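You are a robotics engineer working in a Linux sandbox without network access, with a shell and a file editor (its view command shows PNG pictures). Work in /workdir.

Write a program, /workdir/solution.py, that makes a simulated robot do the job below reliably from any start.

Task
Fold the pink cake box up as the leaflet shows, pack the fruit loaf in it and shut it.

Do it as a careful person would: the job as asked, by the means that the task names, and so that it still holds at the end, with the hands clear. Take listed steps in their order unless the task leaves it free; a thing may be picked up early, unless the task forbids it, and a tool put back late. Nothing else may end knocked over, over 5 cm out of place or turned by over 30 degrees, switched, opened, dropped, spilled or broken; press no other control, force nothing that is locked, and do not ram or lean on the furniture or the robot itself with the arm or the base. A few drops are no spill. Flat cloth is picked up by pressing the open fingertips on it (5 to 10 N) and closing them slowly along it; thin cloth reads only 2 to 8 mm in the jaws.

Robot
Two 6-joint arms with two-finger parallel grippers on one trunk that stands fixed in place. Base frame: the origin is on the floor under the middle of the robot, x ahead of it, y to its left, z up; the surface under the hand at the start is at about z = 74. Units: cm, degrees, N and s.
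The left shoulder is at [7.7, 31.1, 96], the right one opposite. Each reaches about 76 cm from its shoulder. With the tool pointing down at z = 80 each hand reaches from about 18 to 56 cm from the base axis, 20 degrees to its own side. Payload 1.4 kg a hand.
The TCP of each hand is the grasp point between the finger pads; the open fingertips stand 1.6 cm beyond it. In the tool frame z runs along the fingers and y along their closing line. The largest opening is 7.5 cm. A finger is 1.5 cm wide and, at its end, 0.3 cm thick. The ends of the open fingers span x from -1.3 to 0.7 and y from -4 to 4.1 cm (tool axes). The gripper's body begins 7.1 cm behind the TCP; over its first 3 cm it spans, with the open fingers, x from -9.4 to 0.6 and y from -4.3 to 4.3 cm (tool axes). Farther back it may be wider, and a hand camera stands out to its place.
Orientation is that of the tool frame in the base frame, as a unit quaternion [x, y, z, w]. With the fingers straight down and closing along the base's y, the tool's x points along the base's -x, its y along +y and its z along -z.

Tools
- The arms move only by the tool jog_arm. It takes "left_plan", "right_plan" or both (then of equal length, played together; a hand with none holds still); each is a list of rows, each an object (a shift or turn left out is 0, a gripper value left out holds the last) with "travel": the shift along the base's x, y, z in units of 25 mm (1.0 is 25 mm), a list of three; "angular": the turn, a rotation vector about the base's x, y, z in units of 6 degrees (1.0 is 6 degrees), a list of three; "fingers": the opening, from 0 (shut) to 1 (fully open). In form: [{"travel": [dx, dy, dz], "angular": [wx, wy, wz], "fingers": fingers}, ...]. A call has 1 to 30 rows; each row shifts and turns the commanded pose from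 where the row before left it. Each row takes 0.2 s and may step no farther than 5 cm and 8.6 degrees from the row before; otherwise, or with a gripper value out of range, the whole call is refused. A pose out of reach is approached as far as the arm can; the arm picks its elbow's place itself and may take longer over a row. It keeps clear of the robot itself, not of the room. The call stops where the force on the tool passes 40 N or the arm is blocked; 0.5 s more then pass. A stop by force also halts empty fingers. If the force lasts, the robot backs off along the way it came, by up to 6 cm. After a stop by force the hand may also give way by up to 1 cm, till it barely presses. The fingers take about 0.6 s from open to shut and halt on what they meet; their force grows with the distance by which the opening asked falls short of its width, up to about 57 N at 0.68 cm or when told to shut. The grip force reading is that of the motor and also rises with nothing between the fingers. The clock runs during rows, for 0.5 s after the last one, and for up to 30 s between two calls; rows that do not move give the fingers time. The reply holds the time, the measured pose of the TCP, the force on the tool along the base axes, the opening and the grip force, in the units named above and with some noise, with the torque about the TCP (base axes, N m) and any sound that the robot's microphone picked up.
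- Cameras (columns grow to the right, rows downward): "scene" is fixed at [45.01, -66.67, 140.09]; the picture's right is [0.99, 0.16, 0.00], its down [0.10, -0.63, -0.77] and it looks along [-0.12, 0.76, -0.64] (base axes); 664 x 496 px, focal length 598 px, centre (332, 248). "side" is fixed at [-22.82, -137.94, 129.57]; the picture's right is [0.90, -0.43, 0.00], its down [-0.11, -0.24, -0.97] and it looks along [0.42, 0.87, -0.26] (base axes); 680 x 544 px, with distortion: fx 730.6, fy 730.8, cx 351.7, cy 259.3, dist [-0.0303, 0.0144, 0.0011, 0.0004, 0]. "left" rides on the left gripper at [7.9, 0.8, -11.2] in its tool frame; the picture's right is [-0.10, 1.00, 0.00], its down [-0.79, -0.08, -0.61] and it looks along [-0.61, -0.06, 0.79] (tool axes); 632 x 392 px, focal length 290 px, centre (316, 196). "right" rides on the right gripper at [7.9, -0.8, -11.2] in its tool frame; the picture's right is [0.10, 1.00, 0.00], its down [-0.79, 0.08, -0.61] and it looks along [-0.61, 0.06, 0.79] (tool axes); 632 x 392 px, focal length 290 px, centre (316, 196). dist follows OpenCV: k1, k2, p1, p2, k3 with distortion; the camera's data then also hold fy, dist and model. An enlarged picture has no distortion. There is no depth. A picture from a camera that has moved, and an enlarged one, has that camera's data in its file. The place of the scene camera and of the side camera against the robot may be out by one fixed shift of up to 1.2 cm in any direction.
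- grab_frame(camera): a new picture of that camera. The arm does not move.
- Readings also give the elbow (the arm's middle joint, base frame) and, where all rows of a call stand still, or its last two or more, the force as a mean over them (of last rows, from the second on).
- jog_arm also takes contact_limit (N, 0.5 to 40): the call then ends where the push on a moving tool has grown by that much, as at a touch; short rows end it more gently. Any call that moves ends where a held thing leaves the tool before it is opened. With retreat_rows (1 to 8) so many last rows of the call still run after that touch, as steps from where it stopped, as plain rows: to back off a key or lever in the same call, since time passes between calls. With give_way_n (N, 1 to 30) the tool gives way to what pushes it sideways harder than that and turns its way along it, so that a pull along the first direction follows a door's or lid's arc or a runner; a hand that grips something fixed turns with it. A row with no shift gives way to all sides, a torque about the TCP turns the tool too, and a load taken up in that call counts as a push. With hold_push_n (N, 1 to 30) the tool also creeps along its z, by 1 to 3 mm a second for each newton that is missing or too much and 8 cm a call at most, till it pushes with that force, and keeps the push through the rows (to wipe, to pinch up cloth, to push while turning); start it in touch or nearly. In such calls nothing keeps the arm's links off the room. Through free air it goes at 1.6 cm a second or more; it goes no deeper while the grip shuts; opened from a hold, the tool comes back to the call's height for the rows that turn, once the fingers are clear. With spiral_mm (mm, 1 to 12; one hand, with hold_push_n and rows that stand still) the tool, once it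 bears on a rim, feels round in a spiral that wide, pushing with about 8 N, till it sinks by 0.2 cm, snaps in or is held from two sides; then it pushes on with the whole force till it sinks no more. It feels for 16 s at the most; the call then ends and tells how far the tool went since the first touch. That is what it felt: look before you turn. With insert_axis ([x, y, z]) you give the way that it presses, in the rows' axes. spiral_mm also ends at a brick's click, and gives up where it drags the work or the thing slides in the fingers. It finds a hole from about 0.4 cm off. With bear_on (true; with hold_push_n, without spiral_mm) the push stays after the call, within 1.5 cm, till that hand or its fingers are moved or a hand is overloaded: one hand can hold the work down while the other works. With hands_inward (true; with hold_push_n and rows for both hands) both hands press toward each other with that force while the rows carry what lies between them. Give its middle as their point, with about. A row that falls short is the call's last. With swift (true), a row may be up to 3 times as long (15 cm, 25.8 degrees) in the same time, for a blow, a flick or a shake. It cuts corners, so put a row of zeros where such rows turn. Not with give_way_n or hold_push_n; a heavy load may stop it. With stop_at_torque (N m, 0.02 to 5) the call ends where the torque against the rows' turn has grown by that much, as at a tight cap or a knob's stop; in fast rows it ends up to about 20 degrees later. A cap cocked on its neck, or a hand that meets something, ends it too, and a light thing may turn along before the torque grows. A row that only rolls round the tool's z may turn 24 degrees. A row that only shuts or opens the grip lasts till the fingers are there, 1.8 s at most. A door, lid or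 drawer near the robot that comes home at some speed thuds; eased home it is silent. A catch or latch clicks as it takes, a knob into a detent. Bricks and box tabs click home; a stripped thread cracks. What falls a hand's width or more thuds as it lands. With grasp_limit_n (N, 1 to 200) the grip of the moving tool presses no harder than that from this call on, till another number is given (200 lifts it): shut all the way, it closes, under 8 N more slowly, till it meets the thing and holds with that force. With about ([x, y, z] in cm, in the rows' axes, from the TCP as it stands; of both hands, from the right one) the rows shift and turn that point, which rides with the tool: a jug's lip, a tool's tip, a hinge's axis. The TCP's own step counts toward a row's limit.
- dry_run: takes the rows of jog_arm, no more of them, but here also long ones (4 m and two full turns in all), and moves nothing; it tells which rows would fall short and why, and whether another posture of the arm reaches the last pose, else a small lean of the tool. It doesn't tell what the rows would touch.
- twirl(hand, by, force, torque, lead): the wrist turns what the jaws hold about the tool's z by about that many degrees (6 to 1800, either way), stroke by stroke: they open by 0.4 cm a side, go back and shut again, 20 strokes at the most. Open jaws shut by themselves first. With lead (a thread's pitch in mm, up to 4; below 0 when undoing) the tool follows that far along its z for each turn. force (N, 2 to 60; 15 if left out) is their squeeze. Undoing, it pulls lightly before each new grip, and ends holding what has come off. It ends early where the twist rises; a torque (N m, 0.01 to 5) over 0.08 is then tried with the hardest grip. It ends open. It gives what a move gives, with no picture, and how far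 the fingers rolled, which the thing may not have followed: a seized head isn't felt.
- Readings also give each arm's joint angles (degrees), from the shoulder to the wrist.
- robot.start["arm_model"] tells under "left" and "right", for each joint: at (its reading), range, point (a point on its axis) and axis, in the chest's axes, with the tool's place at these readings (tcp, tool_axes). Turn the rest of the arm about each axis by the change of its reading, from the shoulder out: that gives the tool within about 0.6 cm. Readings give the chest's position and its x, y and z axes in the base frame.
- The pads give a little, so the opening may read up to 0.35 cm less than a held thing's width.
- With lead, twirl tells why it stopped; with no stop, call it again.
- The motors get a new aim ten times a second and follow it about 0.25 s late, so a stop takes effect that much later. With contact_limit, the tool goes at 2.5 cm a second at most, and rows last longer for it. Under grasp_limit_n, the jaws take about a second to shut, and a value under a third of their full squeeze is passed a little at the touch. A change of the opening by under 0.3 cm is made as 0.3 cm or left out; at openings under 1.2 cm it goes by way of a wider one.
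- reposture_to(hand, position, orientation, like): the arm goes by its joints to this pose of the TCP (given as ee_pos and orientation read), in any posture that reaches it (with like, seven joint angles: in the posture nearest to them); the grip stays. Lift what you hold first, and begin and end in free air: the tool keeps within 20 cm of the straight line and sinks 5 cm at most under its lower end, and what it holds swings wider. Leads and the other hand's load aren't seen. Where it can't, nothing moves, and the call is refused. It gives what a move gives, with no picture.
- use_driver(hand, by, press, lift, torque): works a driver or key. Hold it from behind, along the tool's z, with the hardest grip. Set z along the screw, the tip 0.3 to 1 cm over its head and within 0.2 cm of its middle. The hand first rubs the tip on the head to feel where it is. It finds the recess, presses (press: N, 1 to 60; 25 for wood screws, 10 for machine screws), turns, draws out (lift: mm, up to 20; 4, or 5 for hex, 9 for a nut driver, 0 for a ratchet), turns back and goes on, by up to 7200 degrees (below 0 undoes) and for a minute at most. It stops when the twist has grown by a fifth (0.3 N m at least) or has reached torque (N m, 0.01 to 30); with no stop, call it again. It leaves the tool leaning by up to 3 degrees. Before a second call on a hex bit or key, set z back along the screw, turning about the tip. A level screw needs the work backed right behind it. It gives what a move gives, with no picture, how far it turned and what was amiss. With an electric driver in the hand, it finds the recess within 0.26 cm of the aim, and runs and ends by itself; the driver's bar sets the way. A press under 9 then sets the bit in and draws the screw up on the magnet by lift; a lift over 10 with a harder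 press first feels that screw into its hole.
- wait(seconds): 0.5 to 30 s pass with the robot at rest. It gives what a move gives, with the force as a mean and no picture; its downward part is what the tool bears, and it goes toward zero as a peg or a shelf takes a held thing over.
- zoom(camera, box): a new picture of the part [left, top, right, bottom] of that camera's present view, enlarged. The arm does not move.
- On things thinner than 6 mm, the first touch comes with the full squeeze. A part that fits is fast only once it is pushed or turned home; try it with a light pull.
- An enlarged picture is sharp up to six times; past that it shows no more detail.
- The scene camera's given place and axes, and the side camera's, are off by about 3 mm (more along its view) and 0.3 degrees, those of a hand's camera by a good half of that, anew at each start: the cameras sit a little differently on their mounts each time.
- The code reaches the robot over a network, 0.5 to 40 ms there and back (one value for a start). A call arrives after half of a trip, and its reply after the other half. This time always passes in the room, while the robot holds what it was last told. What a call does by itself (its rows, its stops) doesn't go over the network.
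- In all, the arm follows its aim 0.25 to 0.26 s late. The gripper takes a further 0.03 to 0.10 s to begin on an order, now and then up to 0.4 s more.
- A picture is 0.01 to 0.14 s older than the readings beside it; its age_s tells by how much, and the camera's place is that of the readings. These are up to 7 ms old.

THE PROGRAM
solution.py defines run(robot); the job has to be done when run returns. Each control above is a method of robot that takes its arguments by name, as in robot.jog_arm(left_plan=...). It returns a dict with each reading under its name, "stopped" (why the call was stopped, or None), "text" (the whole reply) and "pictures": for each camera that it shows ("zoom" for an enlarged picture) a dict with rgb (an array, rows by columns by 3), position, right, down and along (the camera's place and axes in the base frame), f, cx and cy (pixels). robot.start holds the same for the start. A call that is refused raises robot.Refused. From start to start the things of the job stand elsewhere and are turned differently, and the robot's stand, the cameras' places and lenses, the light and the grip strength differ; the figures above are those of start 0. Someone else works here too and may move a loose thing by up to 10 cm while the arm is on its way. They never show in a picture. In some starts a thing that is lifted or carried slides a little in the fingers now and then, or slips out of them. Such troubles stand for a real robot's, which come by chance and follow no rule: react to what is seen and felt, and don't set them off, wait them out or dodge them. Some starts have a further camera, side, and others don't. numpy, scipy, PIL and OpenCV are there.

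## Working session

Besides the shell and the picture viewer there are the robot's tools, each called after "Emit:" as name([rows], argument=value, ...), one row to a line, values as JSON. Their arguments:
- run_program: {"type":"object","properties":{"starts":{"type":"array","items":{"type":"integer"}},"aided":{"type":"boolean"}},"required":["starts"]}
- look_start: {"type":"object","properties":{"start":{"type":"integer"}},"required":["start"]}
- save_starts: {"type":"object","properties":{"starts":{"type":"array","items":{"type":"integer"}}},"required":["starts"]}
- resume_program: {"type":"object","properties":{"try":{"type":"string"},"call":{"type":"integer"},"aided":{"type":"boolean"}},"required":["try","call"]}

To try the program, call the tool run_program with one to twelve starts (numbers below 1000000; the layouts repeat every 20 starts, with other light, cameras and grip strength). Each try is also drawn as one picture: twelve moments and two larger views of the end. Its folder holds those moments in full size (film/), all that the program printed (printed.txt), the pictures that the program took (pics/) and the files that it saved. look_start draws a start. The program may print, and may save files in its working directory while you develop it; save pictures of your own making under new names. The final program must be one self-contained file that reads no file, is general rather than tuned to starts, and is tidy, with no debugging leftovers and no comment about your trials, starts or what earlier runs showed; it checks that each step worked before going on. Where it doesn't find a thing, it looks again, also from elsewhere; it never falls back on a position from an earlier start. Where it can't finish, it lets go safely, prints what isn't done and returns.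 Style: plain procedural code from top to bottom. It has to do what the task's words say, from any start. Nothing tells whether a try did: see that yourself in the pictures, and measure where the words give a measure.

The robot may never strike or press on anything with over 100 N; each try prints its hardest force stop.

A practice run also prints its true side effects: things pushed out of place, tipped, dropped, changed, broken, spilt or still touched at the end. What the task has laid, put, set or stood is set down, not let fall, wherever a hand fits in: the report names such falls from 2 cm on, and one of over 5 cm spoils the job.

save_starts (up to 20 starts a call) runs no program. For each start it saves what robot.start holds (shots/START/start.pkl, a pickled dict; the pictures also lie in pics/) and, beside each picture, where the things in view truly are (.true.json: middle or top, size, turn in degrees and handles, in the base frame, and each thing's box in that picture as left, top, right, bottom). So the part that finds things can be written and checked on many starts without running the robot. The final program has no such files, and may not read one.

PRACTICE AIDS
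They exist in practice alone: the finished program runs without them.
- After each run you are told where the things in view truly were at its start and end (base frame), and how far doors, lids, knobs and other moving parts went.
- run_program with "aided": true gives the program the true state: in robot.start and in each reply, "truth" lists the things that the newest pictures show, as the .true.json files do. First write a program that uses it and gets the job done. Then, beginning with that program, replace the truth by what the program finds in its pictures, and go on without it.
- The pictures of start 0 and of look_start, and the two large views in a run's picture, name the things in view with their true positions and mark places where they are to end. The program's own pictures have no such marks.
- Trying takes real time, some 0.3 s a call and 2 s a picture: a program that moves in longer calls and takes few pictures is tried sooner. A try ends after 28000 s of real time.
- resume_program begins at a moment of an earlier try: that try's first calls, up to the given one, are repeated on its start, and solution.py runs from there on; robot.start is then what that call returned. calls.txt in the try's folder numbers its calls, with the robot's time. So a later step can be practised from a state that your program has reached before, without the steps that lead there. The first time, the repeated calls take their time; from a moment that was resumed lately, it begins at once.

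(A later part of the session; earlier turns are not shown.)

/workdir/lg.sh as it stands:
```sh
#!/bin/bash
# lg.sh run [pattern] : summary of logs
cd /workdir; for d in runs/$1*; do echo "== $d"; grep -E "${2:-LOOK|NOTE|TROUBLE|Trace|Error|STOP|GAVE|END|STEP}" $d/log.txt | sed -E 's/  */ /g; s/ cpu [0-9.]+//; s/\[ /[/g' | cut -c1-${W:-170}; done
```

Emit:
run_program(starts=[0,3,4,6,7,8], aided=true)

```text
start 0: the program ran to its end; ended at 710 s after 407 calls; force stops 0; side effects: none; picture: runs/078_start0/film.png
truly, at the start (base frame, cm): pink cake box middle [44.7, 6.9, 74.1], turned -161.0 degrees; fruit loaf middle [41.9, -23.2, 75.5], turned -143.0 degrees; pink cake box inside top [44.7, 6.8, 74.3], turned -161.0 degrees; pink cake box right lid wing middle [41.2, -10.5, 74.1], turned to 0.0 degrees (shut 90.0, open 0.0); pink cake box right back ear middle [37.5, -3.8, 74.1], turned to 0.0 degrees (shut 90.0, open 0.0); pink cake box lid flap middle [51.8, -13.8, 74.1], turned to -0.0 degrees (shut 90.0, open 0.0); pink cake box lid middle [49.6, -7.4, 74.1], turned to -0.0 degrees (shut 90.0, open 0.0); pink cake box right side middle [34.9, 3.6, 74.1], turned to -0.0 degrees (shut 90.0, open 0.0); pink cake box back wall middle [47.2, -0.5, 74.1], turned to -0.0 degrees (shut 90.0, open 0.0); pink cake box inner wall middle [40.2, 19.9, 74.1], turned to 0.0 degrees (shut 90.0, open 0.0); pink cake box left lid wing middle [58.2, -4.7, 74.1], turned to 0.0 degrees (shut 90.0, open 0.0); pink cake box right front ear middle [32.4, 10.9, 74.1], turned to -0.0 degrees (shut 90.0, open 0.0); pink cake box wall top middle [41.2, 17.1, 74.1], turned to -0.0 degrees (shut 90.0, open 0.0); cake box leaflet middle [71.5, 38.3,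 87.3], turned -76.0 degrees; pink cake box left back ear middle [56.9, 2.9, 74.1], turned to 0.0 degrees (shut 90.0, open 0.0); pink cake box front wall middle [42.1, 14.3, 74.1], turned to -0.0 degrees (shut 90.0, open 0.0)
truly, at the end (base frame, cm): pink cake box middle [33.0, -2.0, 74.1], turned -3.0 degrees; fruit loaf middle [32.8, -2.0, 75.8], turned 178.0 degrees; pink cake box wall top middle [32.8, -6.9, 79.5], turned to 89.7 degrees (shut 90.0, open 0.0); pink cake box lid flap middle [32.8, -6.0, 77.6], turned to 89.3 degrees (shut 90.0, open 0.0); pink cake box front wall middle [32.8, -7.2, 76.8], turned to 89.5 degrees (shut 90.0, open 0.0); pink cake box left front ear middle [28.0, -6.7, 76.8], turned to 89.6 degrees (shut 90.0, open 0.0); pink cake box lid middle [33.0, -1.3, 79.6], turned to 90.1 degrees (shut 90.0, open 0.0); pink cake box back wall middle [33.2, 3.2, 76.8], turned to 87.4 degrees (shut 90.0, open 0.0); pink cake box right lid wing middle [40.1, -1.9, 77.9], turned to 92.0 degrees (shut 90.0, open 0.0); pink cake box left lid wing middle [25.9, -1.3, 77.9], turned to 91.8 degrees (shut 90.0, open 0.0); pink cake box right back ear middle [37.9, 2.6, 76.8], turned to 89.5 degrees (shut 90.0, open 0.0); pink cake box left back ear middle [28.5, 3.0, 76.8], turned to 89.5 degrees (shut 90.0, open 0.0); pink cake box right side middle [40.6, -2.4, 76.8], turned to 89.7 degrees (shut 90.0, open 0.0); pink cake box left side middle [25.3, -1.7, 76.8], turned to 89.7 degrees (shut 90.0, open 0.0); cake box leaflet middle [71.5, 38.3, 87.3], turned -76.0 degrees
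truly, parts that move: pink cake box right lid wing turns from 90 (shut) to 0 (open) degrees: 0 at the start, 0 to 157.2 on the way, 92 at the end; pink cake box right back ear turns from 90 (shut) to 0 (open) degrees: 0 at the start, -19.3 to 142.1 on the way, 89.5 at the end; pink cake box lid flap turns from 90 (shut) to 0 (open) degrees: -0 at the start, -18.7 to 132.1 on the way, 89.3 at the end; pink cake box lid turns from 90 (shut) to 0 (open) degrees: -0 at the start, -2 to 93.8 on the way, 90.1 at the end; pink cake box right side turns from 90 (shut) to 0 (open) degrees: -0 at the start, -0 to 143.2 on the way, 89.7 at the end; pink cake box back wall turns from 90 (shut) to 0 (open) degrees: -0 at the start, -0.3 to 90.5 on the way, 87.4 at the end; pink cake box inner wall turns from 90 (shut) to 0 (open) degrees: 0 at the start, 0 to 107.3 on the way, 89.5 at the end; pink cake box left lid wing turns from 90 (shut) to 0 (open) degrees: 0 at the start, 0 to 155.9 on the way, 91.8 at the end

start 3: the program ran to its end; ended at 709 s after 395 calls; force stops 0; side effects: none; picture: runs/078_start3/film.png
truly, at the start (base frame, cm): pink cake box middle [32.2, 19.6, 74.1], turned -97.0 degrees; fruit loaf middle [32.7, -8.4, 75.5], turned 124.0 degrees; pink cake box inside top [32.3, 19.6, 74.3], turned -97.0 degrees; pink cake box left side middle [33.3, 29.8, 74.1], turned to -0.0 degrees (shut 90.0, open 0.0); pink cake box left front ear middle [25.6, 30.7, 74.1], turned to -0.0 degrees (shut 90.0, open 0.0); pink cake box front wall middle [24.4, 20.5, 74.1], turned to -0.0 degrees (shut 90.0, open 0.0); pink cake box right side middle [31.0, 9.3, 74.1], turned to -0.0 degrees (shut 90.0, open 0.0); pink cake box wall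 top middle [21.4, 20.8, 74.1], turned to -0.0 degrees (shut 90.0, open 0.0); pink cake box right front ear middle [23.3, 10.2, 74.1], turned to -0.0 degrees (shut 90.0, open 0.0); pink cake box left back ear middle [41.0, 28.9, 74.1], turned to 0.0 degrees (shut 90.0, open 0.0); pink cake box inner wall middle [18.5, 21.2, 74.1], turned to -0.0 degrees (shut 90.0, open 0.0); pink cake box back wall middle [39.9, 18.7, 74.1], turned to -0.0 degrees (shut 90.0, open 0.0); pink cake box right back ear middle [38.7, 8.5, 74.1], turned to 0.0 degrees (shut 90.0, open 0.0); pink cake box left lid wing middle [48.4, 26.8, 74.1], turned to 0.0 degrees (shut 90.0, open 0.0); pink cake box lid middle [47.2, 17.9, 74.1], turned to -0.0 degrees (shut 90.0, open 0.0); pink cake box right lid wing middle [46.4, 8.9, 74.1], turned to 0.0 degrees (shut 90.0, open 0.0)
truly, at the end (base frame, cm): pink cake box middle [32.8, -2.1, 74.1], turned -4.0 degrees; pink cake box inside top [32.8, -1.9, 74.3], turned -4.0 degrees; pink cake box wall top middle [32.5, -6.9, 79.5], turned to 90.4 degrees (shut 90.0, open 0.0); pink cake box front wall middle [32.5, -7.2, 76.8], turned to 89.5 degrees (shut 90.0, open 0.0); pink cake box lid flap middle [32.6, -6.1, 77.2], turned to 86.8 degrees (shut 90.0, open 0.0); pink cake box inner wall middle [32.5, -6.5, 76.8], turned to 88.8 degrees (shut 90.0, open 0.0); pink cake box left front ear middle [27.8, -6.6, 76.8], turned to 89.6 degrees (shut 90.0, open 0.0); pink cake box lid middle [32.9, -1.4, 79.4], turned to 93.0 degrees (shut 90.0, open 0.0); pink cake box back wall middle [33.2, 3.2, 76.8], turned to 87.6 degrees (shut 90.0, open 0.0); pink cake box right lid wing middle [40.0, -2.0, 77.6], turned to 91.9 degrees (shut 90.0, open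 0.0); pink cake box left back ear middle [28.4, 3.1, 76.8], turned to 89.5 degrees (shut 90.0, open 0.0); pink cake box right back ear middle [37.9, 2.5, 76.8], turned to 89.5 degrees (shut 90.0, open 0.0); pink cake box left lid wing middle [25.7, -1.1, 77.6], turned to 90.8 degrees (shut 90.0, open 0.0); pink cake box right side middle [40.5, -2.6, 76.8], turned to 89.9 degrees (shut 90.0, open 0.0); pink cake box left side middle [25.2, -1.6, 76.8], turned to 90.0 degrees (shut 90.0, open 0.0); cake box leaflet middle [57.4, 49.8, 87.3], turned -99.0 degrees
truly, parts that move: pink cake box left side turns from 90 (shut) to 0 (open) degrees: -0 at the start, -0 to 144.7 on the way, 90 at the end; pink cake box left front ear turns from 90 (shut) to 0 (open) degrees: -0 at the start, -23.4 to 145 on the way, 89.6 at the end; pink cake box front wall turns from 90 (shut) to 0 (open) degrees: -0 at the start, -0.9 to 90.7 on the way, 89.5 at the end; pink cake box right side turns from 90 (shut) to 0 (open) degrees: -0 at the start, -0 to 145 on the way, 89.9 at the end; pink cake box wall top turns from 90 (shut) to 0 (open) degrees: -0 at the start, -0 to 97.6 on the way, 90.4 at the end; pink cake box right front ear turns from 90 (shut) to 0 (open) degrees: -0 at the start, -24.4 to 149.1 on the way, 89.6 at the end; pink cake box left back ear turns from 90 (shut) to 0 (open) degrees: 0 at the start, -23.4 to 154 on the way, 89.5 at the end; pink cake box inner wall turns from 90 (shut) to 0 (open) degrees: -0 at the start, -0 to 107.8 on the way, 88.8 at the end

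start 4: the program ran to its end; ended at 949 s after 497 calls; force stops 0; side effects: none; picture: runs/078_start4/film.png
truly, at the start (base frame, cm): pink cake box middle [46.2, 22.1, 74.1], turned 177.0 degrees; fruit loaf middle [47.2, -13.1, 75.5], turned -115.0 degrees; pink cake box inside top [46.2, 21.9, 74.3], turned 177.0 degrees; pink cake box right front ear middle [36.4, 30.4, 74.1], turned to -0.0 degrees (shut 90.0, open 0.0); pink cake box right side middle [35.9, 22.7, 74.1], turned to -0.0 degrees (shut 90.0, open 0.0); pink cake box right back ear middle [35.5, 14.9, 74.1], turned to 0.0 degrees (shut 90.0, open 0.0); pink cake box front wall middle [46.7, 29.9, 74.1], turned to -0.0 degrees (shut 90.0, open 0.0); pink cake box wall top middle [46.9, 32.9, 74.1], turned to -0.0 degrees (shut 90.0, open 0.0); pink cake box inner wall middle [47.0, 35.8, 74.1], turned to 0.0 degrees (shut 90.0, open 0.0); pink cake box back wall middle [45.7, 14.3, 74.1], turned to -0.0 degrees (shut 90.0, open 0.0); pink cake box right lid wing middle [36.3, 7.3, 74.1], turned to 0.0 degrees (shut 90.0, open 0.0); pink cake box lid middle [45.3, 7.0, 74.1], turned to -0.0 degrees (shut 90.0, open 0.0); pink cake box left front ear middle [57.0, 29.2, 74.1], turned to -0.0 degrees (shut 90.0, open 0.0); pink cake box left side middle [56.5, 21.5, 74.1], turned to -0.0 degrees (shut 90.0, open 0.0); pink cake box left back ear middle [56.0, 13.7, 74.1], turned to 0.0 degrees (shut 90.0, open 0.0); pink cake box lid flap middle [44.9, 0.1, 74.1], turned to -0.0 degrees (shut 90.0, open 0.0)
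truly, at the end (base frame, cm): pink cake box middle [48.2, -9.4, 74.2], turned 17.0 degrees; fruit loaf middle [50.0, -26.1, 75.5], turned -180.0 degrees; pink cake box inside top [48.2, -9.2, 74.3], turned 17.0 degrees; pink cake box wall top middle [49.6, -14.0, 79.5], turned to 89.6 degrees (shut 90.0, open 0.0); pink cake box left front ear middle [45.1, -15.4, 76.8], turned to 89.6 degrees (shut 90.0, open 0.0); pink cake box inner wall middle [49.5, -13.7, 76.8], turned to 89.6 degrees (shut 90.0, open 0.0); pink cake box front wall middle [49.7, -14.3, 76.8], turned to 89.5 degrees (shut 90.0, open 0.0); pink cake box lid flap middle [43.7, 5.8, 84.3], turned to 1.2 degrees (shut 90.0, open 0.0); pink cake box left side middle [40.9, -11.6, 76.8], turned to 89.7 degrees (shut 90.0, open 0.0); pink cake box left back ear middle [42.4, -6.4, 76.8], turned to 95.6 degrees (shut 90.0, open 0.0); pink cake box left lid wing middle [36.0, 0.3, 78.5], turned to 0.1 degrees (shut 90.0, open 0.0); pink cake box right side middle [55.6, -7.2, 76.8], turned to 89.7 degrees (shut 90.0, open 0.0); pink cake box right back ear middle [51.3, -2.9, 76.8], turned to 79.4 degrees (shut 90.0, open 0.0); pink cake box lid middle [44.6, 2.7, 78.3], turned to 62.0 degrees (shut 90.0, open 0.0); pink cake box back wall middle [46.0, -1.9, 74.2], turned to 0.0 degrees (shut 90.0, open 0.0); pink cake box right lid wing middle [53.2, 5.4, 78.5], turned to 0.3 degrees (shut 90.0, open 0.0)
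truly, parts that move: pink cake box right front ear turns from 90 (shut) to 0 (open) degrees: -0 at the start, -21.5 to 150 on the way, 89.6 at the end; pink cake box right side turns from 90 (shut) to 0 (open) degrees: -0 at the start, -0 to 144 on the way, 89.7 at the end; pink cake box right back ear turns from 90 (shut) to 0 (open) degrees: 0 at the start, -21.5 to 135.2 on the way, 79.4 at the end; pink cake box front wall turns from 90 (shut) to 0 (open) degrees: -0 at the start, -1.5 to 91.4 on the way, 89.5 at the end; pink cake box wall top turns from 90 (shut) to 0 (open) degrees: -0 at the start, -0.1 to 97.3 on the way, 89.6 at the end; pink cake box inner wall turns from 90 (shut) to 0 (open) degrees: 0 at the start, 0 to 107.4 on the way, 89.6 at the end; pink cake box back wall turns from 90 (shut) to 0 (open) degrees: -0 at the start, -0.4 to 12.9 on the way, 0 at the end; pink cake box right lid wing turns from 90 (shut) to 0 (open) degrees: 0 at the start, 0 to 0.3 on the way, 0.3 at the end

start 6: the program ran to its end; ended at 955 s after 493 calls; force stops 0; side effects: none; picture: runs/078_start6/film.png
truly, at the start (base frame, cm): pink cake box middle [38.0, 15.2, 74.1], turned -89.0 degrees; fruit loaf middle [38.8, -6.1, 75.5], turned -116.0 degrees; pink cake box inside top [38.1, 15.2, 74.3], turned -89.0 degrees; pink cake box right front ear middle [30.5, 4.7, 74.1], turned to -0.0 degrees (shut 90.0, open 0.0); pink cake box right side middle [38.2, 4.9, 74.1], turned to -0.0 degrees (shut 90.0, open 0.0); pink cake box left front ear middle [30.0, 25.3, 74.1], turned to -0.0 degrees (shut 90.0, open 0.0); pink cake box left side middle [37.7, 25.5, 74.1], turned to -0.0 degrees (shut 90.0, open 0.0); pink cake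 box front wall middle [30.2, 15.0, 74.1], turned to -0.0 degrees (shut 90.0, open 0.0); pink cake box wall top middle [27.2, 14.9, 74.1], turned to -0.0 degrees (shut 90.0, open 0.0); pink cake box right back ear middle [46.0, 5.1, 74.1], turned to 0.0 degrees (shut 90.0, open 0.0); pink cake box inner wall middle [24.2, 14.9, 74.1], turned to -0.0 degrees (shut 90.0, open 0.0); pink cake box left back ear middle [45.5, 25.7, 74.1], turned to 0.0 degrees (shut 90.0, open 0.0); pink cake box back wall middle [45.8, 15.4, 74.1], turned to -0.0 degrees (shut 90.0, open 0.0); pink cake box right lid wing middle [53.6, 6.6, 74.1], turned to 0.0 degrees (shut 90.0, open 0.0); pink cake box left lid wing middle [53.1, 24.6, 74.1], turned to 0.0 degrees (shut 90.0, open 0.0); pink cake box lid middle [53.1, 15.6, 74.1], turned to -0.0 degrees (shut 90.0, open 0.0)
truly, at the end (base frame, cm): pink cake box middle [49.6, -9.6, 74.2], turned 18.0 degrees; fruit loaf middle [51.1, -25.6, 75.5], turned -180.0 degrees; pink cake box inside top [49.5, -9.4, 74.3], turned 18.0 degrees; pink cake box wall top middle [51.1, -14.2, 79.5], turned to 83.8 degrees (shut 90.0, open 0.0); pink cake box left front ear middle [46.6, -15.7, 76.9], turned to 89.6 degrees (shut 90.0, open 0.0); pink cake box inner wall middle [51.0, -13.8, 76.9], turned to 95.4 degrees (shut 90.0, open 0.0); pink cake box front wall middle [51.2, -14.5, 76.8], turned to 89.5 degrees (shut 90.0, open 0.0); pink cake box lid flap middle [45.0, 4.4, 85.5], turned to 1.3 degrees (shut 90.0, open 0.0); pink cake box left side middle [42.3, -12.0, 76.8], turned to 89.0 degrees (shut 90.0, open 0.0); pink cake box left back ear middle [43.6, -6.7, 76.9], turned to 93.5 degrees (shut 90.0, open 0.0); pink cake box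 left lid wing middle [37.2, -0.8, 79.4], turned to 0.4 degrees (shut 90.0, open 0.0); pink cake box right side middle [56.9, -7.2, 76.8], turned to 89.0 degrees (shut 90.0, open 0.0); pink cake box right back ear middle [52.5, -3.1, 76.9], turned to 80.8 degrees (shut 90.0, open 0.0); pink cake box lid middle [45.7, 2.0, 79.2], turned to 60.0 degrees (shut 90.0, open 0.0); pink cake box back wall middle [47.1, -2.2, 74.5], turned to 7.8 degrees (shut 90.0, open 0.0); pink cake box right lid wing middle [54.3, 4.9, 79.4], turned to 0.6 degrees (shut 90.0, open 0.0)
truly, parts that move: pink cake box right front ear turns from 90 (shut) to 0 (open) degrees: -0 at the start, -15.9 to 149.2 on the way, 89.6 at the end; pink cake box right side turns from 90 (shut) to 0 (open) degrees: -0 at the start, -0 to 142 on the way, 89 at the end; pink cake box left front ear turns from 90 (shut) to 0 (open) degrees: -0 at the start, -22.4 to 147.4 on the way, 89.6 at the end; pink cake box left side turns from 90 (shut) to 0 (open) degrees: -0 at the start, -0 to 144.3 on the way, 89 at the end; pink cake box front wall turns from 90 (shut) to 0 (open) degrees: -0 at the start, -0.7 to 91.1 on the way, 89.5 at the end; pink cake box wall top turns from 90 (shut) to 0 (open) degrees: -0 at the start, -0 to 98.6 on the way, 83.8 at the end; pink cake box right back ear turns from 90 (shut) to 0 (open) degrees: 0 at the start, -15.8 to 138.1 on the way, 80.8 at the end; pink cake box inner wall turns from 90 (shut) to 0 (open) degrees: -0 at the start, -0 to 108.1 on the way, 95.4 at the end

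start 7: the program ran to its end; ended at 665 s after 378 calls; force stops 0; side effects: none; picture: runs/078_start7/film.png
truly, at the start (base frame, cm): pink cake box middle [41.9, 6.2, 74.1], turned -88.0 degrees; fruit loaf middle [43.1, -11.9, 75.5], turned 178.0 degrees; pink cake box inside top [42.0, 6.2, 74.3], turned -88.0 degrees; pink cake box left front ear middle [33.7, 16.1, 74.1], turned to -0.0 degrees (shut 90.0, open 0.0); pink cake box wall top middle [31.1, 5.7, 74.1], turned to -0.0 degrees (shut 90.0, open 0.0); pink cake box inner wall middle [28.1, 5.6, 74.1], turned to 0.0 degrees (shut 90.0, open 0.0); pink cake box front wall middle [34.0, 5.8, 74.1], turned to -0.0 degrees (shut 90.0, open 0.0); pink cake box right front ear middle [34.6, -4.5, 74.1], turned to -0.0 degrees (shut 90.0, open 0.0); pink cake box left side middle [41.4, 16.5, 74.1], turned to -0.0 degrees (shut 90.0, open 0.0); pink cake box right side middle [42.3, -4.1, 74.1], turned to -0.0 degrees (shut 90.0, open 0.0); pink cake box left back ear middle [49.2, 16.8, 74.1], turned to 0.0 degrees (shut 90.0, open 0.0); pink cake box back wall middle [49.7, 6.5, 74.1], turned to -0.0 degrees (shut 90.0, open 0.0); pink cake box right back ear middle [50.1, -3.8, 74.1], turned to 0.0 degrees (shut 90.0, open 0.0); pink cake box left lid wing middle [56.8, 15.8, 74.1], turned to 0.0 degrees (shut 90.0, open 0.0); pink cake box lid middle [57.0, 6.8, 74.1], turned to -0.0 degrees (shut 90.0, open 0.0); pink cake box right lid wing middle [57.6, -2.2, 74.1], turned to 0.0 degrees (shut 90.0, open 0.0)
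truly, at the end (base frame, cm): pink cake box middle [33.1, -1.2, 74.1], turned -4.0 degrees; fruit loaf middle [32.7, -1.5, 75.8], turned 176.0 degrees; pink cake box wall top middle [32.7, -6.1, 79.5], turned to 90.4 degrees (shut 90.0, open 0.0); pink cake box front wall middle [32.7, -6.4, 76.8], turned to 89.5 degrees (shut 90.0, open 0.0); pink cake box inner wall middle [32.8, -5.7, 76.8], turned to 88.8 degrees (shut 90.0, open 0.0); pink cake box lid flap middle [32.8, -5.2, 77.0], turned to 86.0 degrees (shut 90.0, open 0.0); pink cake box left front ear middle [28.0, -5.7, 76.8], turned to 89.6 degrees (shut 90.0, open 0.0); pink cake box lid middle [33.1, -0.5, 79.3], turned to 93.8 degrees (shut 90.0, open 0.0); pink cake box back wall middle [33.4, 4.0, 76.8], turned to 87.7 degrees (shut 90.0, open 0.0); pink cake box right back ear middle [38.1, 3.3, 76.8], turned to 89.5 degrees (shut 90.0, open 0.0); pink cake box left back ear middle [28.7, 3.9, 76.8], turned to 89.5 degrees (shut 90.0, open 0.0); pink cake box left lid wing middle [26.0, -0.2, 77.5], turned to 91.2 degrees (shut 90.0, open 0.0); pink cake box right lid wing middle [40.2, -1.2, 77.5], turned to 91.8 degrees (shut 90.0, open 0.0); pink cake box left side middle [25.4, -0.7, 76.8], turned to 89.8 degrees (shut 90.0, open 0.0); pink cake box right side middle [40.7, -1.8, 76.8], turned to 89.8 degrees (shut 90.0, open 0.0)
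truly, parts that move: pink cake box left front ear turns from 90 (shut) to 0 (open) degrees: -0 at the start, -23.4 to 149 on the way, 89.6 at the end; pink cake box wall top turns from 90 (shut) to 0 (open) degrees: -0 at the start, -0 to 97.6 on the way, 90.4 at the end; pink cake box inner wall turns from 90 (shut) to 0 (open) degrees: 0 at the start, 0 to 107.9 on the way, 88.8 at the end; pink cake box front wall turns from 90 (shut) to 0 (open) degrees: -0 at the start, -1.2 to 91.2 on the way, 89.5 at the end; pink cake box right front ear turns from 90 (shut) to 0 (open) degrees: -0 at the start, -20.3 to 149.3 on the way, 89.6 at the end; pink cake box left side turns from 90 (shut) to 0 (open) degrees: -0 at the start, -0 to 144.6 on the way, 89.8 at the end; pink cake box right side turns from 90 (shut) to 0 (open) degrees: -0 at the start, -0 to 143.5 on the way, 89.8 at the end; pink cake box left back ear turns from 90 (shut) to 0 (open) degrees: 0 at the start, -23.3 to 150.7 on the way, 89.5 at the end

start 8: the program ran to its end; ended at 862 s after 500 calls; force stops 0; side effects: none; picture: runs/078_start8/film.png
truly, at the start (base frame, cm): pink cake box middle [31.9, 8.3, 74.1], turned -175.0 degrees; fruit loaf middle [30.1, -27.4, 75.5], turned 171.0 degrees; pink cake box inside top [31.9, 8.1, 74.3], turned -175.0 degrees; pink cake box front wall middle [31.2, 16.1, 74.1], turned to -0.0 degrees (shut 90.0, open 0.0); pink cake box wall top middle [30.9, 19.0, 74.1], turned to -0.0 degrees (shut 90.0, open 0.0); pink cake box lid flap middle [33.9, -13.6, 74.1], turned to -0.0 degrees (shut 90.0, open 0.0); pink cake box inner wall middle [30.6, 22.0, 74.1], turned to 0.0 degrees (shut 90.0, open 0.0); pink cake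 box right front ear middle [20.9, 15.0, 74.1], turned to -0.0 degrees (shut 90.0, open 0.0); pink cake box lid middle [33.3, -6.8, 74.1], turned to -0.0 degrees (shut 90.0, open 0.0); pink cake box right lid wing middle [24.4, -7.9, 74.1], turned to 0.0 degrees (shut 90.0, open 0.0); pink cake box right side middle [21.6, 7.3, 74.1], turned to -0.0 degrees (shut 90.0, open 0.0); pink cake box left front ear middle [41.4, 16.9, 74.1], turned to -0.0 degrees (shut 90.0, open 0.0); pink cake box left side middle [42.2, 9.2, 74.1], turned to -0.0 degrees (shut 90.0, open 0.0); pink cake box back wall middle [32.6, 0.5, 74.1], turned to -0.0 degrees (shut 90.0, open 0.0); pink cake box left lid wing middle [42.3, -6.2, 74.1], turned to 0.0 degrees (shut 90.0, open 0.0); pink cake box right back ear middle [22.4, -0.4, 74.1], turned to 0.0 degrees (shut 90.0, open 0.0)
truly, at the end (base frame, cm): pink cake box middle [33.4, -1.8, 74.1], turned -2.0 degrees; fruit loaf middle [32.7, -1.9, 75.8], turned 178.0 degrees; pink cake box inside top [33.4, -1.6, 74.3], turned -2.0 degrees; pink cake box wall top middle [33.2, -6.6, 79.5], turned to 87.3 degrees (shut 90.0, open 0.0); pink cake box front wall middle [33.2, -6.9, 76.8], turned to 89.5 degrees (shut 90.0, open 0.0); pink cake box inner wall middle [33.3, -6.2, 76.9], turned to 91.9 degrees (shut 90.0, open 0.0); pink cake box lid flap middle [33.3, -5.8, 77.0], turned to 86.1 degrees (shut 90.0, open 0.0); pink cake box left front ear middle [28.5, -6.4, 76.8], turned to 89.6 degrees (shut 90.0, open 0.0); pink cake box lid middle [33.5, -1.0, 79.3], turned to 93.7 degrees (shut 90.0, open 0.0); pink cake box back wall middle [33.7, 3.5, 76.8], turned to 87.7 degrees (shut 90.0, open 0.0); pink cake box left back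 ear middle [28.9, 3.3, 76.8], turned to 89.5 degrees (shut 90.0, open 0.0); pink cake box left lid wing middle [26.3, -0.9, 77.5], turned to 90.7 degrees (shut 90.0, open 0.0); pink cake box right lid wing middle [40.6, -1.5, 77.5], turned to 91.9 degrees (shut 90.0, open 0.0); pink cake box right back ear middle [38.4, 2.9, 76.8], turned to 89.5 degrees (shut 90.0, open 0.0); pink cake box left side middle [25.8, -1.4, 76.8], turned to 89.7 degrees (shut 90.0, open 0.0); pink cake box right side middle [41.1, -2.1, 76.8], turned to 89.7 degrees (shut 90.0, open 0.0)
truly, parts that move: pink cake box front wall turns from 90 (shut) to 0 (open) degrees: -0 at the start, -0.5 to 91.1 on the way, 89.5 at the end; pink cake box wall top turns from 90 (shut) to 0 (open) degrees: -0 at the start, -0.1 to 98.3 on the way, 87.3 at the end; pink cake box lid flap turns from 90 (shut) to 0 (open) degrees: -0 at the start, -17.5 to 110.7 on the way, 86.1 at the end; pink cake box inner wall turns from 90 (shut) to 0 (open) degrees: 0 at the start, 0 to 108.1 on the way, 91.9 at the end; pink cake box right front ear turns from 90 (shut) to 0 (open) degrees: -0 at the start, -24.5 to 149.6 on the way, 89.6 at the end; pink cake box lid turns from 90 (shut) to 0 (open) degrees: -0 at the start, -0.1 to 93.7 on the way, 93.7 at the end; pink cake box right lid wing turns from 90 (shut) to 0 (open) degrees: 0 at the start, 0 to 157.1 on the way, 91.9 at the end; pink cake box right side turns from 90 (shut) to 0 (open) degrees: -0 at the start, -0 to 145.1 on the way, 89.7 at the end
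```

```bash
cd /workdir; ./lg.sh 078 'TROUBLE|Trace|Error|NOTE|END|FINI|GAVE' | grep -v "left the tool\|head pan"
```

```text
== runs/078_start0
 NOTE 210 heard: click, click
FINISHED
END back 87 bearL 90 bearR 90 fearL 90 fearR 90 flap 89 front 90 inner 90 lid 90 sideL 90 sideR 90 top 90 wingL 92 wingR 92 box [33. -2. -3.] loaf [32.8 -2. 178. 1.8] t71
== runs/078_start3
 NOTE 198 heard: click, click
FINISHED
END back 88 bearL 90 bearR 90 fearL 90 fearR 90 flap 87 front 90 inner 89 lid 93 sideL 90 sideR 90 top 90 wingL 91 wingR 92 box [32.8 -2.1 -4. ] loaf [32.7 -2.1 -4. 1.8] 
== runs/078_start4
 NOTE 234 heard: click, click
TROUBLE fold_wing (-1,) the fingers missed the wing #303
TROUBLE g ({'right': array([[-0.95, -0.31, 0. , 47.57],
TROUBLE fold_wing (-1,) the box is not where it was #344
TROUBLE g ({'right': array([[-0.95, -0.33, -0. , 47.51],
TROUBLE g ({'right': array([[-0.95, -0.33, -0. , 47.51],
TROUBLE fold_wing (-1,) the fingers missed the wing #393
TROUBLE g ({'right': array([[-0.94, -0.35, -0. , 47.79],
TROUBLE fold_wing (-1,) the fingers missed the wing #454
TROUBLE g ({'right': array([[-0.95, -0.31, -0. , 47.52],
TROUBLE fold_wing (-1,) the fingers missed the wing #487
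TROUBLE g ({'right': array([[-0.96, -0.29, 0.01, 47.46],
GAVE UP fold the left wing in the fingers missed the wing
END back 0 bearL 96 bearR 79 fearL 90 fearR 90 flap 1 front 90 inner 90 lid 62 sideL 90 sideR 90 top 90 wingL 0 wingR 0 box [48.2 -9.4 17. ] loaf [50. -26.1 -180. 1.5] t9
== runs/078_start6
TROUBLE fold_side (1,) the side stays at 41 degrees #68
 NOTE 237 heard: click, click
TROUBLE fold_wing (-1,) the fingers missed the wing #304
TROUBLE fold_wing (-1,) the fingers missed the wing #359
 NOTE 361 right hand out of reach, approached as far as the arm can: row 1 (row 1: the arm can't take that pose from this posture; short by 0.0 cm and 3.0 degrees)
TROUBLE g (4,) right hand out of reach, approached as far as the arm can: row 1 (row 1: the arm can't take that pose from this posture; short by 0.0 cm and 3.0 degrees) #
TROUBLE g ({'right': array([[-0.95, -0.32, 0. , 47.72],
TROUBLE fold_wing (-1,) the fingers missed the wing #413
TROUBLE g ({'right': array([[-0.95, -0.31, 0.01, 47.86],
TROUBLE fold_wing (-1,) the box is not where it was #455
TROUBLE g ({'right': array([[-0.96, -0.3 , -0. , 47.62],
TROUBLE g ({'right': array([[-0.96, -0.3 , -0. , 47.62],
TROUBLE fold_wing (-1,) the fingers missed the wing #483
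TROUBLE g ({'right': array([[-0.95, -0.32, -0. , 47.66],
GAVE UP fold the left wing in the fingers missed the wing
END back 8 bearL 94 bearR 81 fearL 90 fearR 90 flap 1 front 90 inner 95 lid 60 sideL 89 sideR 89 top 84 wingL 0 wingR 1 box [49.6 -9.6 18. ] loaf [51.1 -25.6 -180. 1.5] t
== runs/078_start7
 NOTE 185 heard: click, click
FINISHED
END back 88 bearL 90 bearR 90 fearL 90 fearR 90 flap 86 front 90 inner 89 lid 94 sideL 90 sideR 90 top 90 wingL 91 wingR 92 box [33.1 -1.2 -4. ] loaf [32.7 -1.5 176. 1.8]
== runs/078_start8
TROUBLE fold_side (1,) the side stays at 42 degrees #102
 NOTE 262 heard: click, click
TROUBLE fold_back_ear (1,) the box is not where it was #297
FINISHED
END back 88 bearL 90 bearR 90 fearL 90 fearR 90 flap 86 front 90 inner 92 lid 94 sideL 90 sideR 90 top 87 wingL 91 wingR 92 box [33.4 -1.8 -2. ] loaf [32.7 -1.9 178. 1.8]
```

```bash
cd /workdir && for s in 4 6 0; do echo == $s; awk '/^STEP 10/,/^STEP 11/' runs/078_start$s/log.txt | cut -c1-220 | head -30; done
```

```text
== 4
STEP 10 fold the back wall up #268 t473
 t raise_back:1252 #270 t477 
 m raise_back:1253 #271 t479 | l tip [-1.9 27.1 7.8] off [0.1 0.1 -0.2] F [-3. -1. 2.] w 0.00
 m raise_back:1254 #272 t481 | box [36.1 -12.6 0. ] tilt 37 | r tip [-2.8 -7.6 2.6] off [0.2 -0.3 -0. ] F [-4. 2. 1.] w 0.88
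 m raise_back:1256 #273 t486 back 13 lid 112 | box [35.8 -11.8 1. ] | r tip [-3.1 -5.9 3.4] off [-0.1 -0.6 -0. ] F [-4. -4. 1.] w 0.88 | l tip [-2.1 4.5 8.5] off [-0.1 0.4 -0.4] F [-3. 5. 2.] w 0.00
 w raise_back:1257 #274 t495 lid 113
 m raise_back:1258 #275 t498 back 2 lid 64 | l tip [-2. 23.2 8.4] off [0. -0.1 -0.1] F [-4. -1. 0.] w 0.00
 g raise_back:1259 #277 t501 | r tip [-3. -5.8 3.4] off [-0. -0.5 0. ] F [0. 0. -0.] w 2.98
 m raise_back:1260 #278 t502 | r tip [-2.2 -5.1 8.3] off [0.4 -0.3 0.3] F [0. -1. -2.] w 2.98
 t survey_lid:1240 #280 t506 
LOOK 59 survey_lid:1241 #282 agree 106/184 51/91 err [-0.2  0.2  1.1] back 47/2 bearR 85/80 inner 91/86 lid 0/64 top 89/93 cpu 0.7
STEP 11 fold the left wing in #282 t506
== 6
STEP 10 fold the back wall up #270 t479
 t raise_back:1252 #272 t483 
 m raise_back:1253 #273 t484 | box [36.4 -11.7 0. ] | l tip [-1.8 27. 7.8] off [0.2 0. -0.2] F [-3. -1. 2.] w 0.00
 m raise_back:1254 #274 t487 | box [36.4 -12.9 0. ] tilt 37 | r tip [-2.7 -7.2 2.7] off [0. -0.2 -0.2] F [-4. 1. 2.] w 0.87
 m raise_back:1256 #275 t492 back 24 lid 105 | box [36. -12.1 0. ] | r tip [-3.1 -5.5 3.3] off [-0.4 -0.6 -0.1] F [-5. -5. 1.] w 0.87 | l tip [-2.3 4.7 8.1] off [-0.3 0.6 -0.8] F [-3. 6. 3.] w 0.00
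 w raise_back:1257 #276 t501 back 22 lid 108
 m raise_back:1258 #277 t504 back 9 lid 61 | l tip [-2.2 23.3 8.4] off [-0.2 0. -0.1] F [-4. -1. 2.] w 0.00
 g raise_back:1259 #279 t506 | r tip [-2.9 -5.4 3.3] off [-0.2 -0.5 -0.1] F [1. 0. -0.] w 2.97
 m raise_back:1260 #280 t508 | r tip [-2.3 -4.9 8.1] off [0.3 -0.2 0.1] F [1. -1. -4.] w 2.97
 t survey_lid:1240 #282 t512 
LOOK 57 survey_lid:1241 #284 agree 104/191 56/93 err [-0.8  0.3  0.7] back 45/8 lid 0/61 top 89/86 cpu 0.7
STEP 11 fold the left wing in #284 t512
== 0
STEP 10 fold the back wall up #242 t427
 t raise_back:1252 #244 t431 
 m raise_back:1253 #245 t433 | l tip [-1.8 27.1 7.8] off [0.2 0.1 -0.2] F [-3. -1. -0.] w 0.00
 m raise_back:1254 #246 t436 | box [36. -12.6 0. ] tilt 38 | r tip [-2.6 -7.1 2.8] off [0.1 -0.1 -0.1] F [-4. 0. 2.] w 0.88
 m raise_back:1256 #247 t441 back 90 bearR 90 lid 8 | box [36. -11. 0.] | r tip [-2.7 -4.7 3.4] off [-0. 0.2 0. ] F [-2. -4. 2.] w 0.88 | l tip [-2.2 4.9 8.2] off [-0.2 0.8 -0.7] F [-3. 6. 2.] w 0.00
 w raise_back:1257 #248 t449 
 m raise_back:1258 #249 t453 back 47 bearR 87 lid 1 | l tip [-2. 23.3 8.4] off [-0. 0. -0.] F [-5. -1. 1.] w 0.00
 g raise_back:1259 #251 t455 back 45 top 92 | r tip [-2.6 -4.7 3.4] off [0.1 0.2 0. ] F [1. -0. 0.] w 2.97
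 m raise_back:1260 #252 t456 | r tip [-2.6 -4.6 8. ] off [-0. 0.2 0. ] F [1. -0. -3.] w 2.97
 t survey_lid:1240 #254 t461 
LOOK 51 survey_lid:1241 #256 agree 188/194 108/108 err [-0.1  0.2  0.1] inner 91/87 cpu 0.7
STEP 11 fold the left wing in #256 t461
```

```bash
cd /workdir && for s in 4 6 0 3 7 8; do echo == $s; awk '/^STEP 8/,/^STEP 10/' runs/078_start$s/log.txt | grep -E "fold_back_ear|TROUBLE" | grep -v "^ t " | cut -c1-200 | head -30; grep -E "raise_back:125[68]" runs/078_start$s/log.txt | cut -c1-80; done
```

```text
== 4
 m fold_back_ear:1227 #251 t436 bearL 161 | box [41.3 -9. -3. ] | l tip [-5.7 1.9 4.4] off [-1.2 -0.7 0.6] F [3. -1. -1.] w 0.00
 w fold_back_ear:1228 #252 t445 
 m fold_back_ear:1229 #253 t447 bearL 96 | l tip [-7.5 8.6 7.4] off [-0.3 -0.2 -0.4] F [-1. -1. -3.] w 0.00
LOOK 54 fold_back_ear:1231 #255 agree 107/112 123/123 err [-0.   0.2  0.5] inner 91/86 top 89/94 cpu 1.2
 m fold_back_ear:1227 #264 t461 bearR 135 | box [35.9 -11.5 0. ] | l tip [4.9 2.3 3.5] off [-0.5 0.4 -0.3] F [-4. 3. 3.] w 0.00
 w fold_back_ear:1228 #265 t470 
 m fold_back_ear:1229 #266 t473 bearR 80 | l tip [6.6 8.6 7.3] off [-0.1 0.1 -0.5] F [0. -1. -3.] w 0.00
LOOK 57 fold_back_ear:1231 #268 agree 47/75 83/99 err [0.1 0.8 0.3] bearR 85/80 inner 91/86 top 89/94 cpu 1.1
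 m raise_back:1256 #273 t486 back 13 lid 112 | box [35.8 -11.8 1. ] | r tip [-3.
 m raise_back:1258 #275 t498 back 2 lid 64 | l tip [-2. 23.2 8.4] off [0. -0.1 -
== 6
 m fold_back_ear:1227 #254 t443 bearL 156 | l tip [-5.5 1.6 4.9] off [-1. -0.9 1.1] F [4. -1. -1.] w 0.00
 w fold_back_ear:1228 #255 t452 bearL 158
 m fold_back_ear:1229 #256 t454 bearL 94 | box [42.1 -8.9 -2. ] | l tip [-7.1 8.4 7.8] off [0. -0.3 0. ] F [-0. -1. -4.] w 0.00
LOOK 52 fold_back_ear:1231 #258 agree 111/116 110/112 err [-0.8  0.2  0.3]  cpu 1.2
 m fold_back_ear:1227 #266 t467 bearR 138 | box [36.1 -11.7 0. ] | l tip [4.9 2.3 3.4] off [-0.4 0.4 -0.4] F [-5. 4. 2.] w 0.00
 w fold_back_ear:1228 #267 t476 
 m fold_back_ear:1229 #268 t479 bearR 81 | l tip [6.3 8.2 7.9] off [-0.2 -0.2 0.1] F [0. -1. -3.] w 0.00
LOOK 55 fold_back_ear:1231 #270 agree 99/103 100/104 err [-0.5  0.5 -0.2]  cpu 1.1
 m raise_back:1256 #275 t492 back 24 lid 105 | box [36. -12.1 0. ] | r tip [-3.1
 m raise_back:1258 #277 t504 back 9 lid 61 | l tip [-2.2 23.3 8.4] off [-0.2 0. 
== 0
 m fold_back_ear:1227 #226 t391 bearL 153 | box [40.6 -9.3 -2. ] | l tip [-5.7 1.8 4.7] off [-1.2 -0.7 0.9] F [3. 0. -0.] w 0.00
 w fold_back_ear:1228 #227 t399 bearL 156
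 m fold_back_ear:1229 #228 t402 bearL 92 | l tip [-7.2 8.5 7.7] off [-0.1 -0.2 -0.1] F [0. -1. -4.] w 0.00
LOOK 46 fold_back_ear:1231 #230 agree 129/130 125/127 err [0.2 0.4 0.4] inner 91/87 top 89/93 cpu 1.2
 m fold_back_ear:1227 #238 t415 bearR 142 | box [36.1 -11.3 -1. ] | l tip [4.8 1.9 3.7] off [-0.5 0. -0.1] F [-5. 4. 3.] w 0.00
 w fold_back_ear:1228 #239 t424 
 m fold_back_ear:1229 #240 t427 bearR 84 | l tip [6.5 8.6 7.6] off [-0.1 0.1 -0.2] F [-1. -1. -4.] w 0.00
LOOK 49 fold_back_ear:1231 #242 agree 93/96 105/106 err [-0.1  0.3  0.7] top 89/93 cpu 1.2
 m raise_back:1256 #247 t441 back 90 bearR 90 lid 8 | box [36. -11. 0.] | r tip 
 m raise_back:1258 #249 t453 back 47 bearR 87 lid 1 | l tip [-2. 23.3 8.4] off [
== 3
 m fold_back_ear:1227 #215 t384 bearL 153 | l tip [-5.4 2. 4.6] off [-0.9 -0.5 0.8] F [5. -1. -1.] w 0.00
 w fold_back_ear:1228 #216 t393 
 m fold_back_ear:1229 #217 t396 bearL 91 | l tip [-7. 8.8 7.9] off [0.2 0.1 0.1] F [-1. -1. -4.] w 0.00
LOOK 42 fold_back_ear:1231 #219 agree 130/133 129/129 err [ 0.2 -0.4  0.1] inner 91/87 top 89/94 cpu 1.2
 m fold_back_ear:1227 #226 t408 bearR 145 | l tip [5.2 2.3 3.6] off [-0.1 0.4 -0.2] F [-4. 4. 3.] w 0.00
 w fold_back_ear:1228 #227 t416 
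 m fold_back_ear:1229 #228 t420 bearR 86 | l tip [6.7 8.4 7.7] off [0. -0.1 -0.1] F [-0. -0. -3.] w 0.00
LOOK 45 fold_back_ear:1231 #230 agree 101/103 107/107 err [ 0.1 -0.1 -0.1] inner 91/87 top 89/94 cpu 1.2
 m raise_back:1256 #235 t433 back 90 bearR 90 front 90 lid 7 | box [35.7 -10.5 1
 m raise_back:1258 #237 t445 back 47 bearR 87 lid 1 | box [35.7 -10.6 0. ] | l t
== 7
 m fold_back_ear:1227 #203 t352 bearL 149 | box [41.1 -9.3 -3. ] | l tip [-5.4 1.9 4.7] off [-0.9 -0.7 0.9] F [3. -1. -1.] w 0.00
 w fold_back_ear:1228 #204 t360 
 m fold_back_ear:1229 #205 t363 bearL 89 | l tip [-7.4 8.7 7.6] off [-0.2 -0.1 -0.2] F [-1. -1. -4.] w 0.00
LOOK 38 fold_back_ear:1231 #207 agree 128/133 130/130 err [0.1 0.4 1. ] inner 91/87 top 89/93 cpu 1.3
 m fold_back_ear:1227 #213 t374 bearR 142 | box [36.1 -11. 0. ] | l tip [4.7 2.2 3.5] off [-0.7 0.4 -0.3] F [-4. 4. 3.] w 0.00
 w fold_back_ear:1228 #214 t383 
 m fold_back_ear:1229 #215 t386 bearR 84 | l tip [6.3 8.6 7.3] off [-0.3 0.2 -0.5] F [-2. -0. -3.] w 0.00
LOOK 41 fold_back_ear:1231 #217 agree 91/106 90/106 err [-0.1  0.2 -0.2] inner 91/87 top 89/93 cpu 1.2
 m raise_back:1256 #222 t400 back 90 bearR 90 front 90 lid 6 | box [36. -11.7 0.
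 m raise_back:1258 #224 t412 back 47 bearR 87 lid 1 | l tip [-2.1 23.2 8.3] off 
== 8
 m fold_back_ear:1227 #280 t484 bearL 156 | box [41.6 -8.6 -3. ] | l tip [-5.4 2.1 4.5] off [-0.9 -0.5 0.7] F [3. 1. -2.] w 0.00
 w fold_back_ear:1228 #281 t493 bearL 157 | box [41.6 -8.5 -2. ]
 m fold_back_ear:1229 #282 t496 bearL 93 | l tip [-6.8 8.7 7.9] off [0.1 0.1 0.1] F [-0. -0. -2.] w 0.00
LOOK 60 fold_back_ear:1231 #284 agree 113/120 126/127 err [-0.  -0.1 -0.3]  cpu 1.1
 m fold_back_ear:1227 #293 t509 bearR 117 | box [35.5 -11.9 0. ] | l tip [4.9 2.6 3.3] off [-0.4 0.8 -0.5] F [-6. 5. 2.] w 0.00
 w fold_back_ear:1228 #294 t518 | box [35.7 -11.9 -1. ]
 m fold_back_ear:1229 #295 t521 bearR 68 | l tip [6.8 8.5 7.8] off [0. 0. -0.] F [0. -1. -3.] w 0.00
LOOK 63 fold_back_ear:1231 #297 agree 11/66 48/82 err [0.3 1.  0.5] bearR 80/68 cpu 1.1
TROUBLE fold_back_ear (1,) the box is not where it was #297
 m fold_back_ear:1227 #328 t567 bearR 146 | l tip [5.5 2. 3.6] off [-0.3 0.4 -0.2] F [-6. 4. 2.] w 0.00
 w fold_back_ear:1228 #329 t575 | box [36.2 -10.9 -1. ]
 m fold_back_ear:1229 #330 t578 bearR 86 | box [36.2 -10.9 0. ] | l tip [4.2 5.4 7.5] off [0.2 0. -0.3] F [0. -1. -3.] w 0.00
LOOK 71 fold_back_ear:1231 #332 agree 92/99 106/106 err [ 0. -0. -0.]  cpu 1.2
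 m raise_back:1256 #337 t591 back 87 bearR 89 lid 6 | box [35.7 -11.4 0. ] | r t
 m raise_back:1258 #339 t604 back 45 bearR 86 lid 1 | l tip [-1.7 23.2 8.3] off 
```

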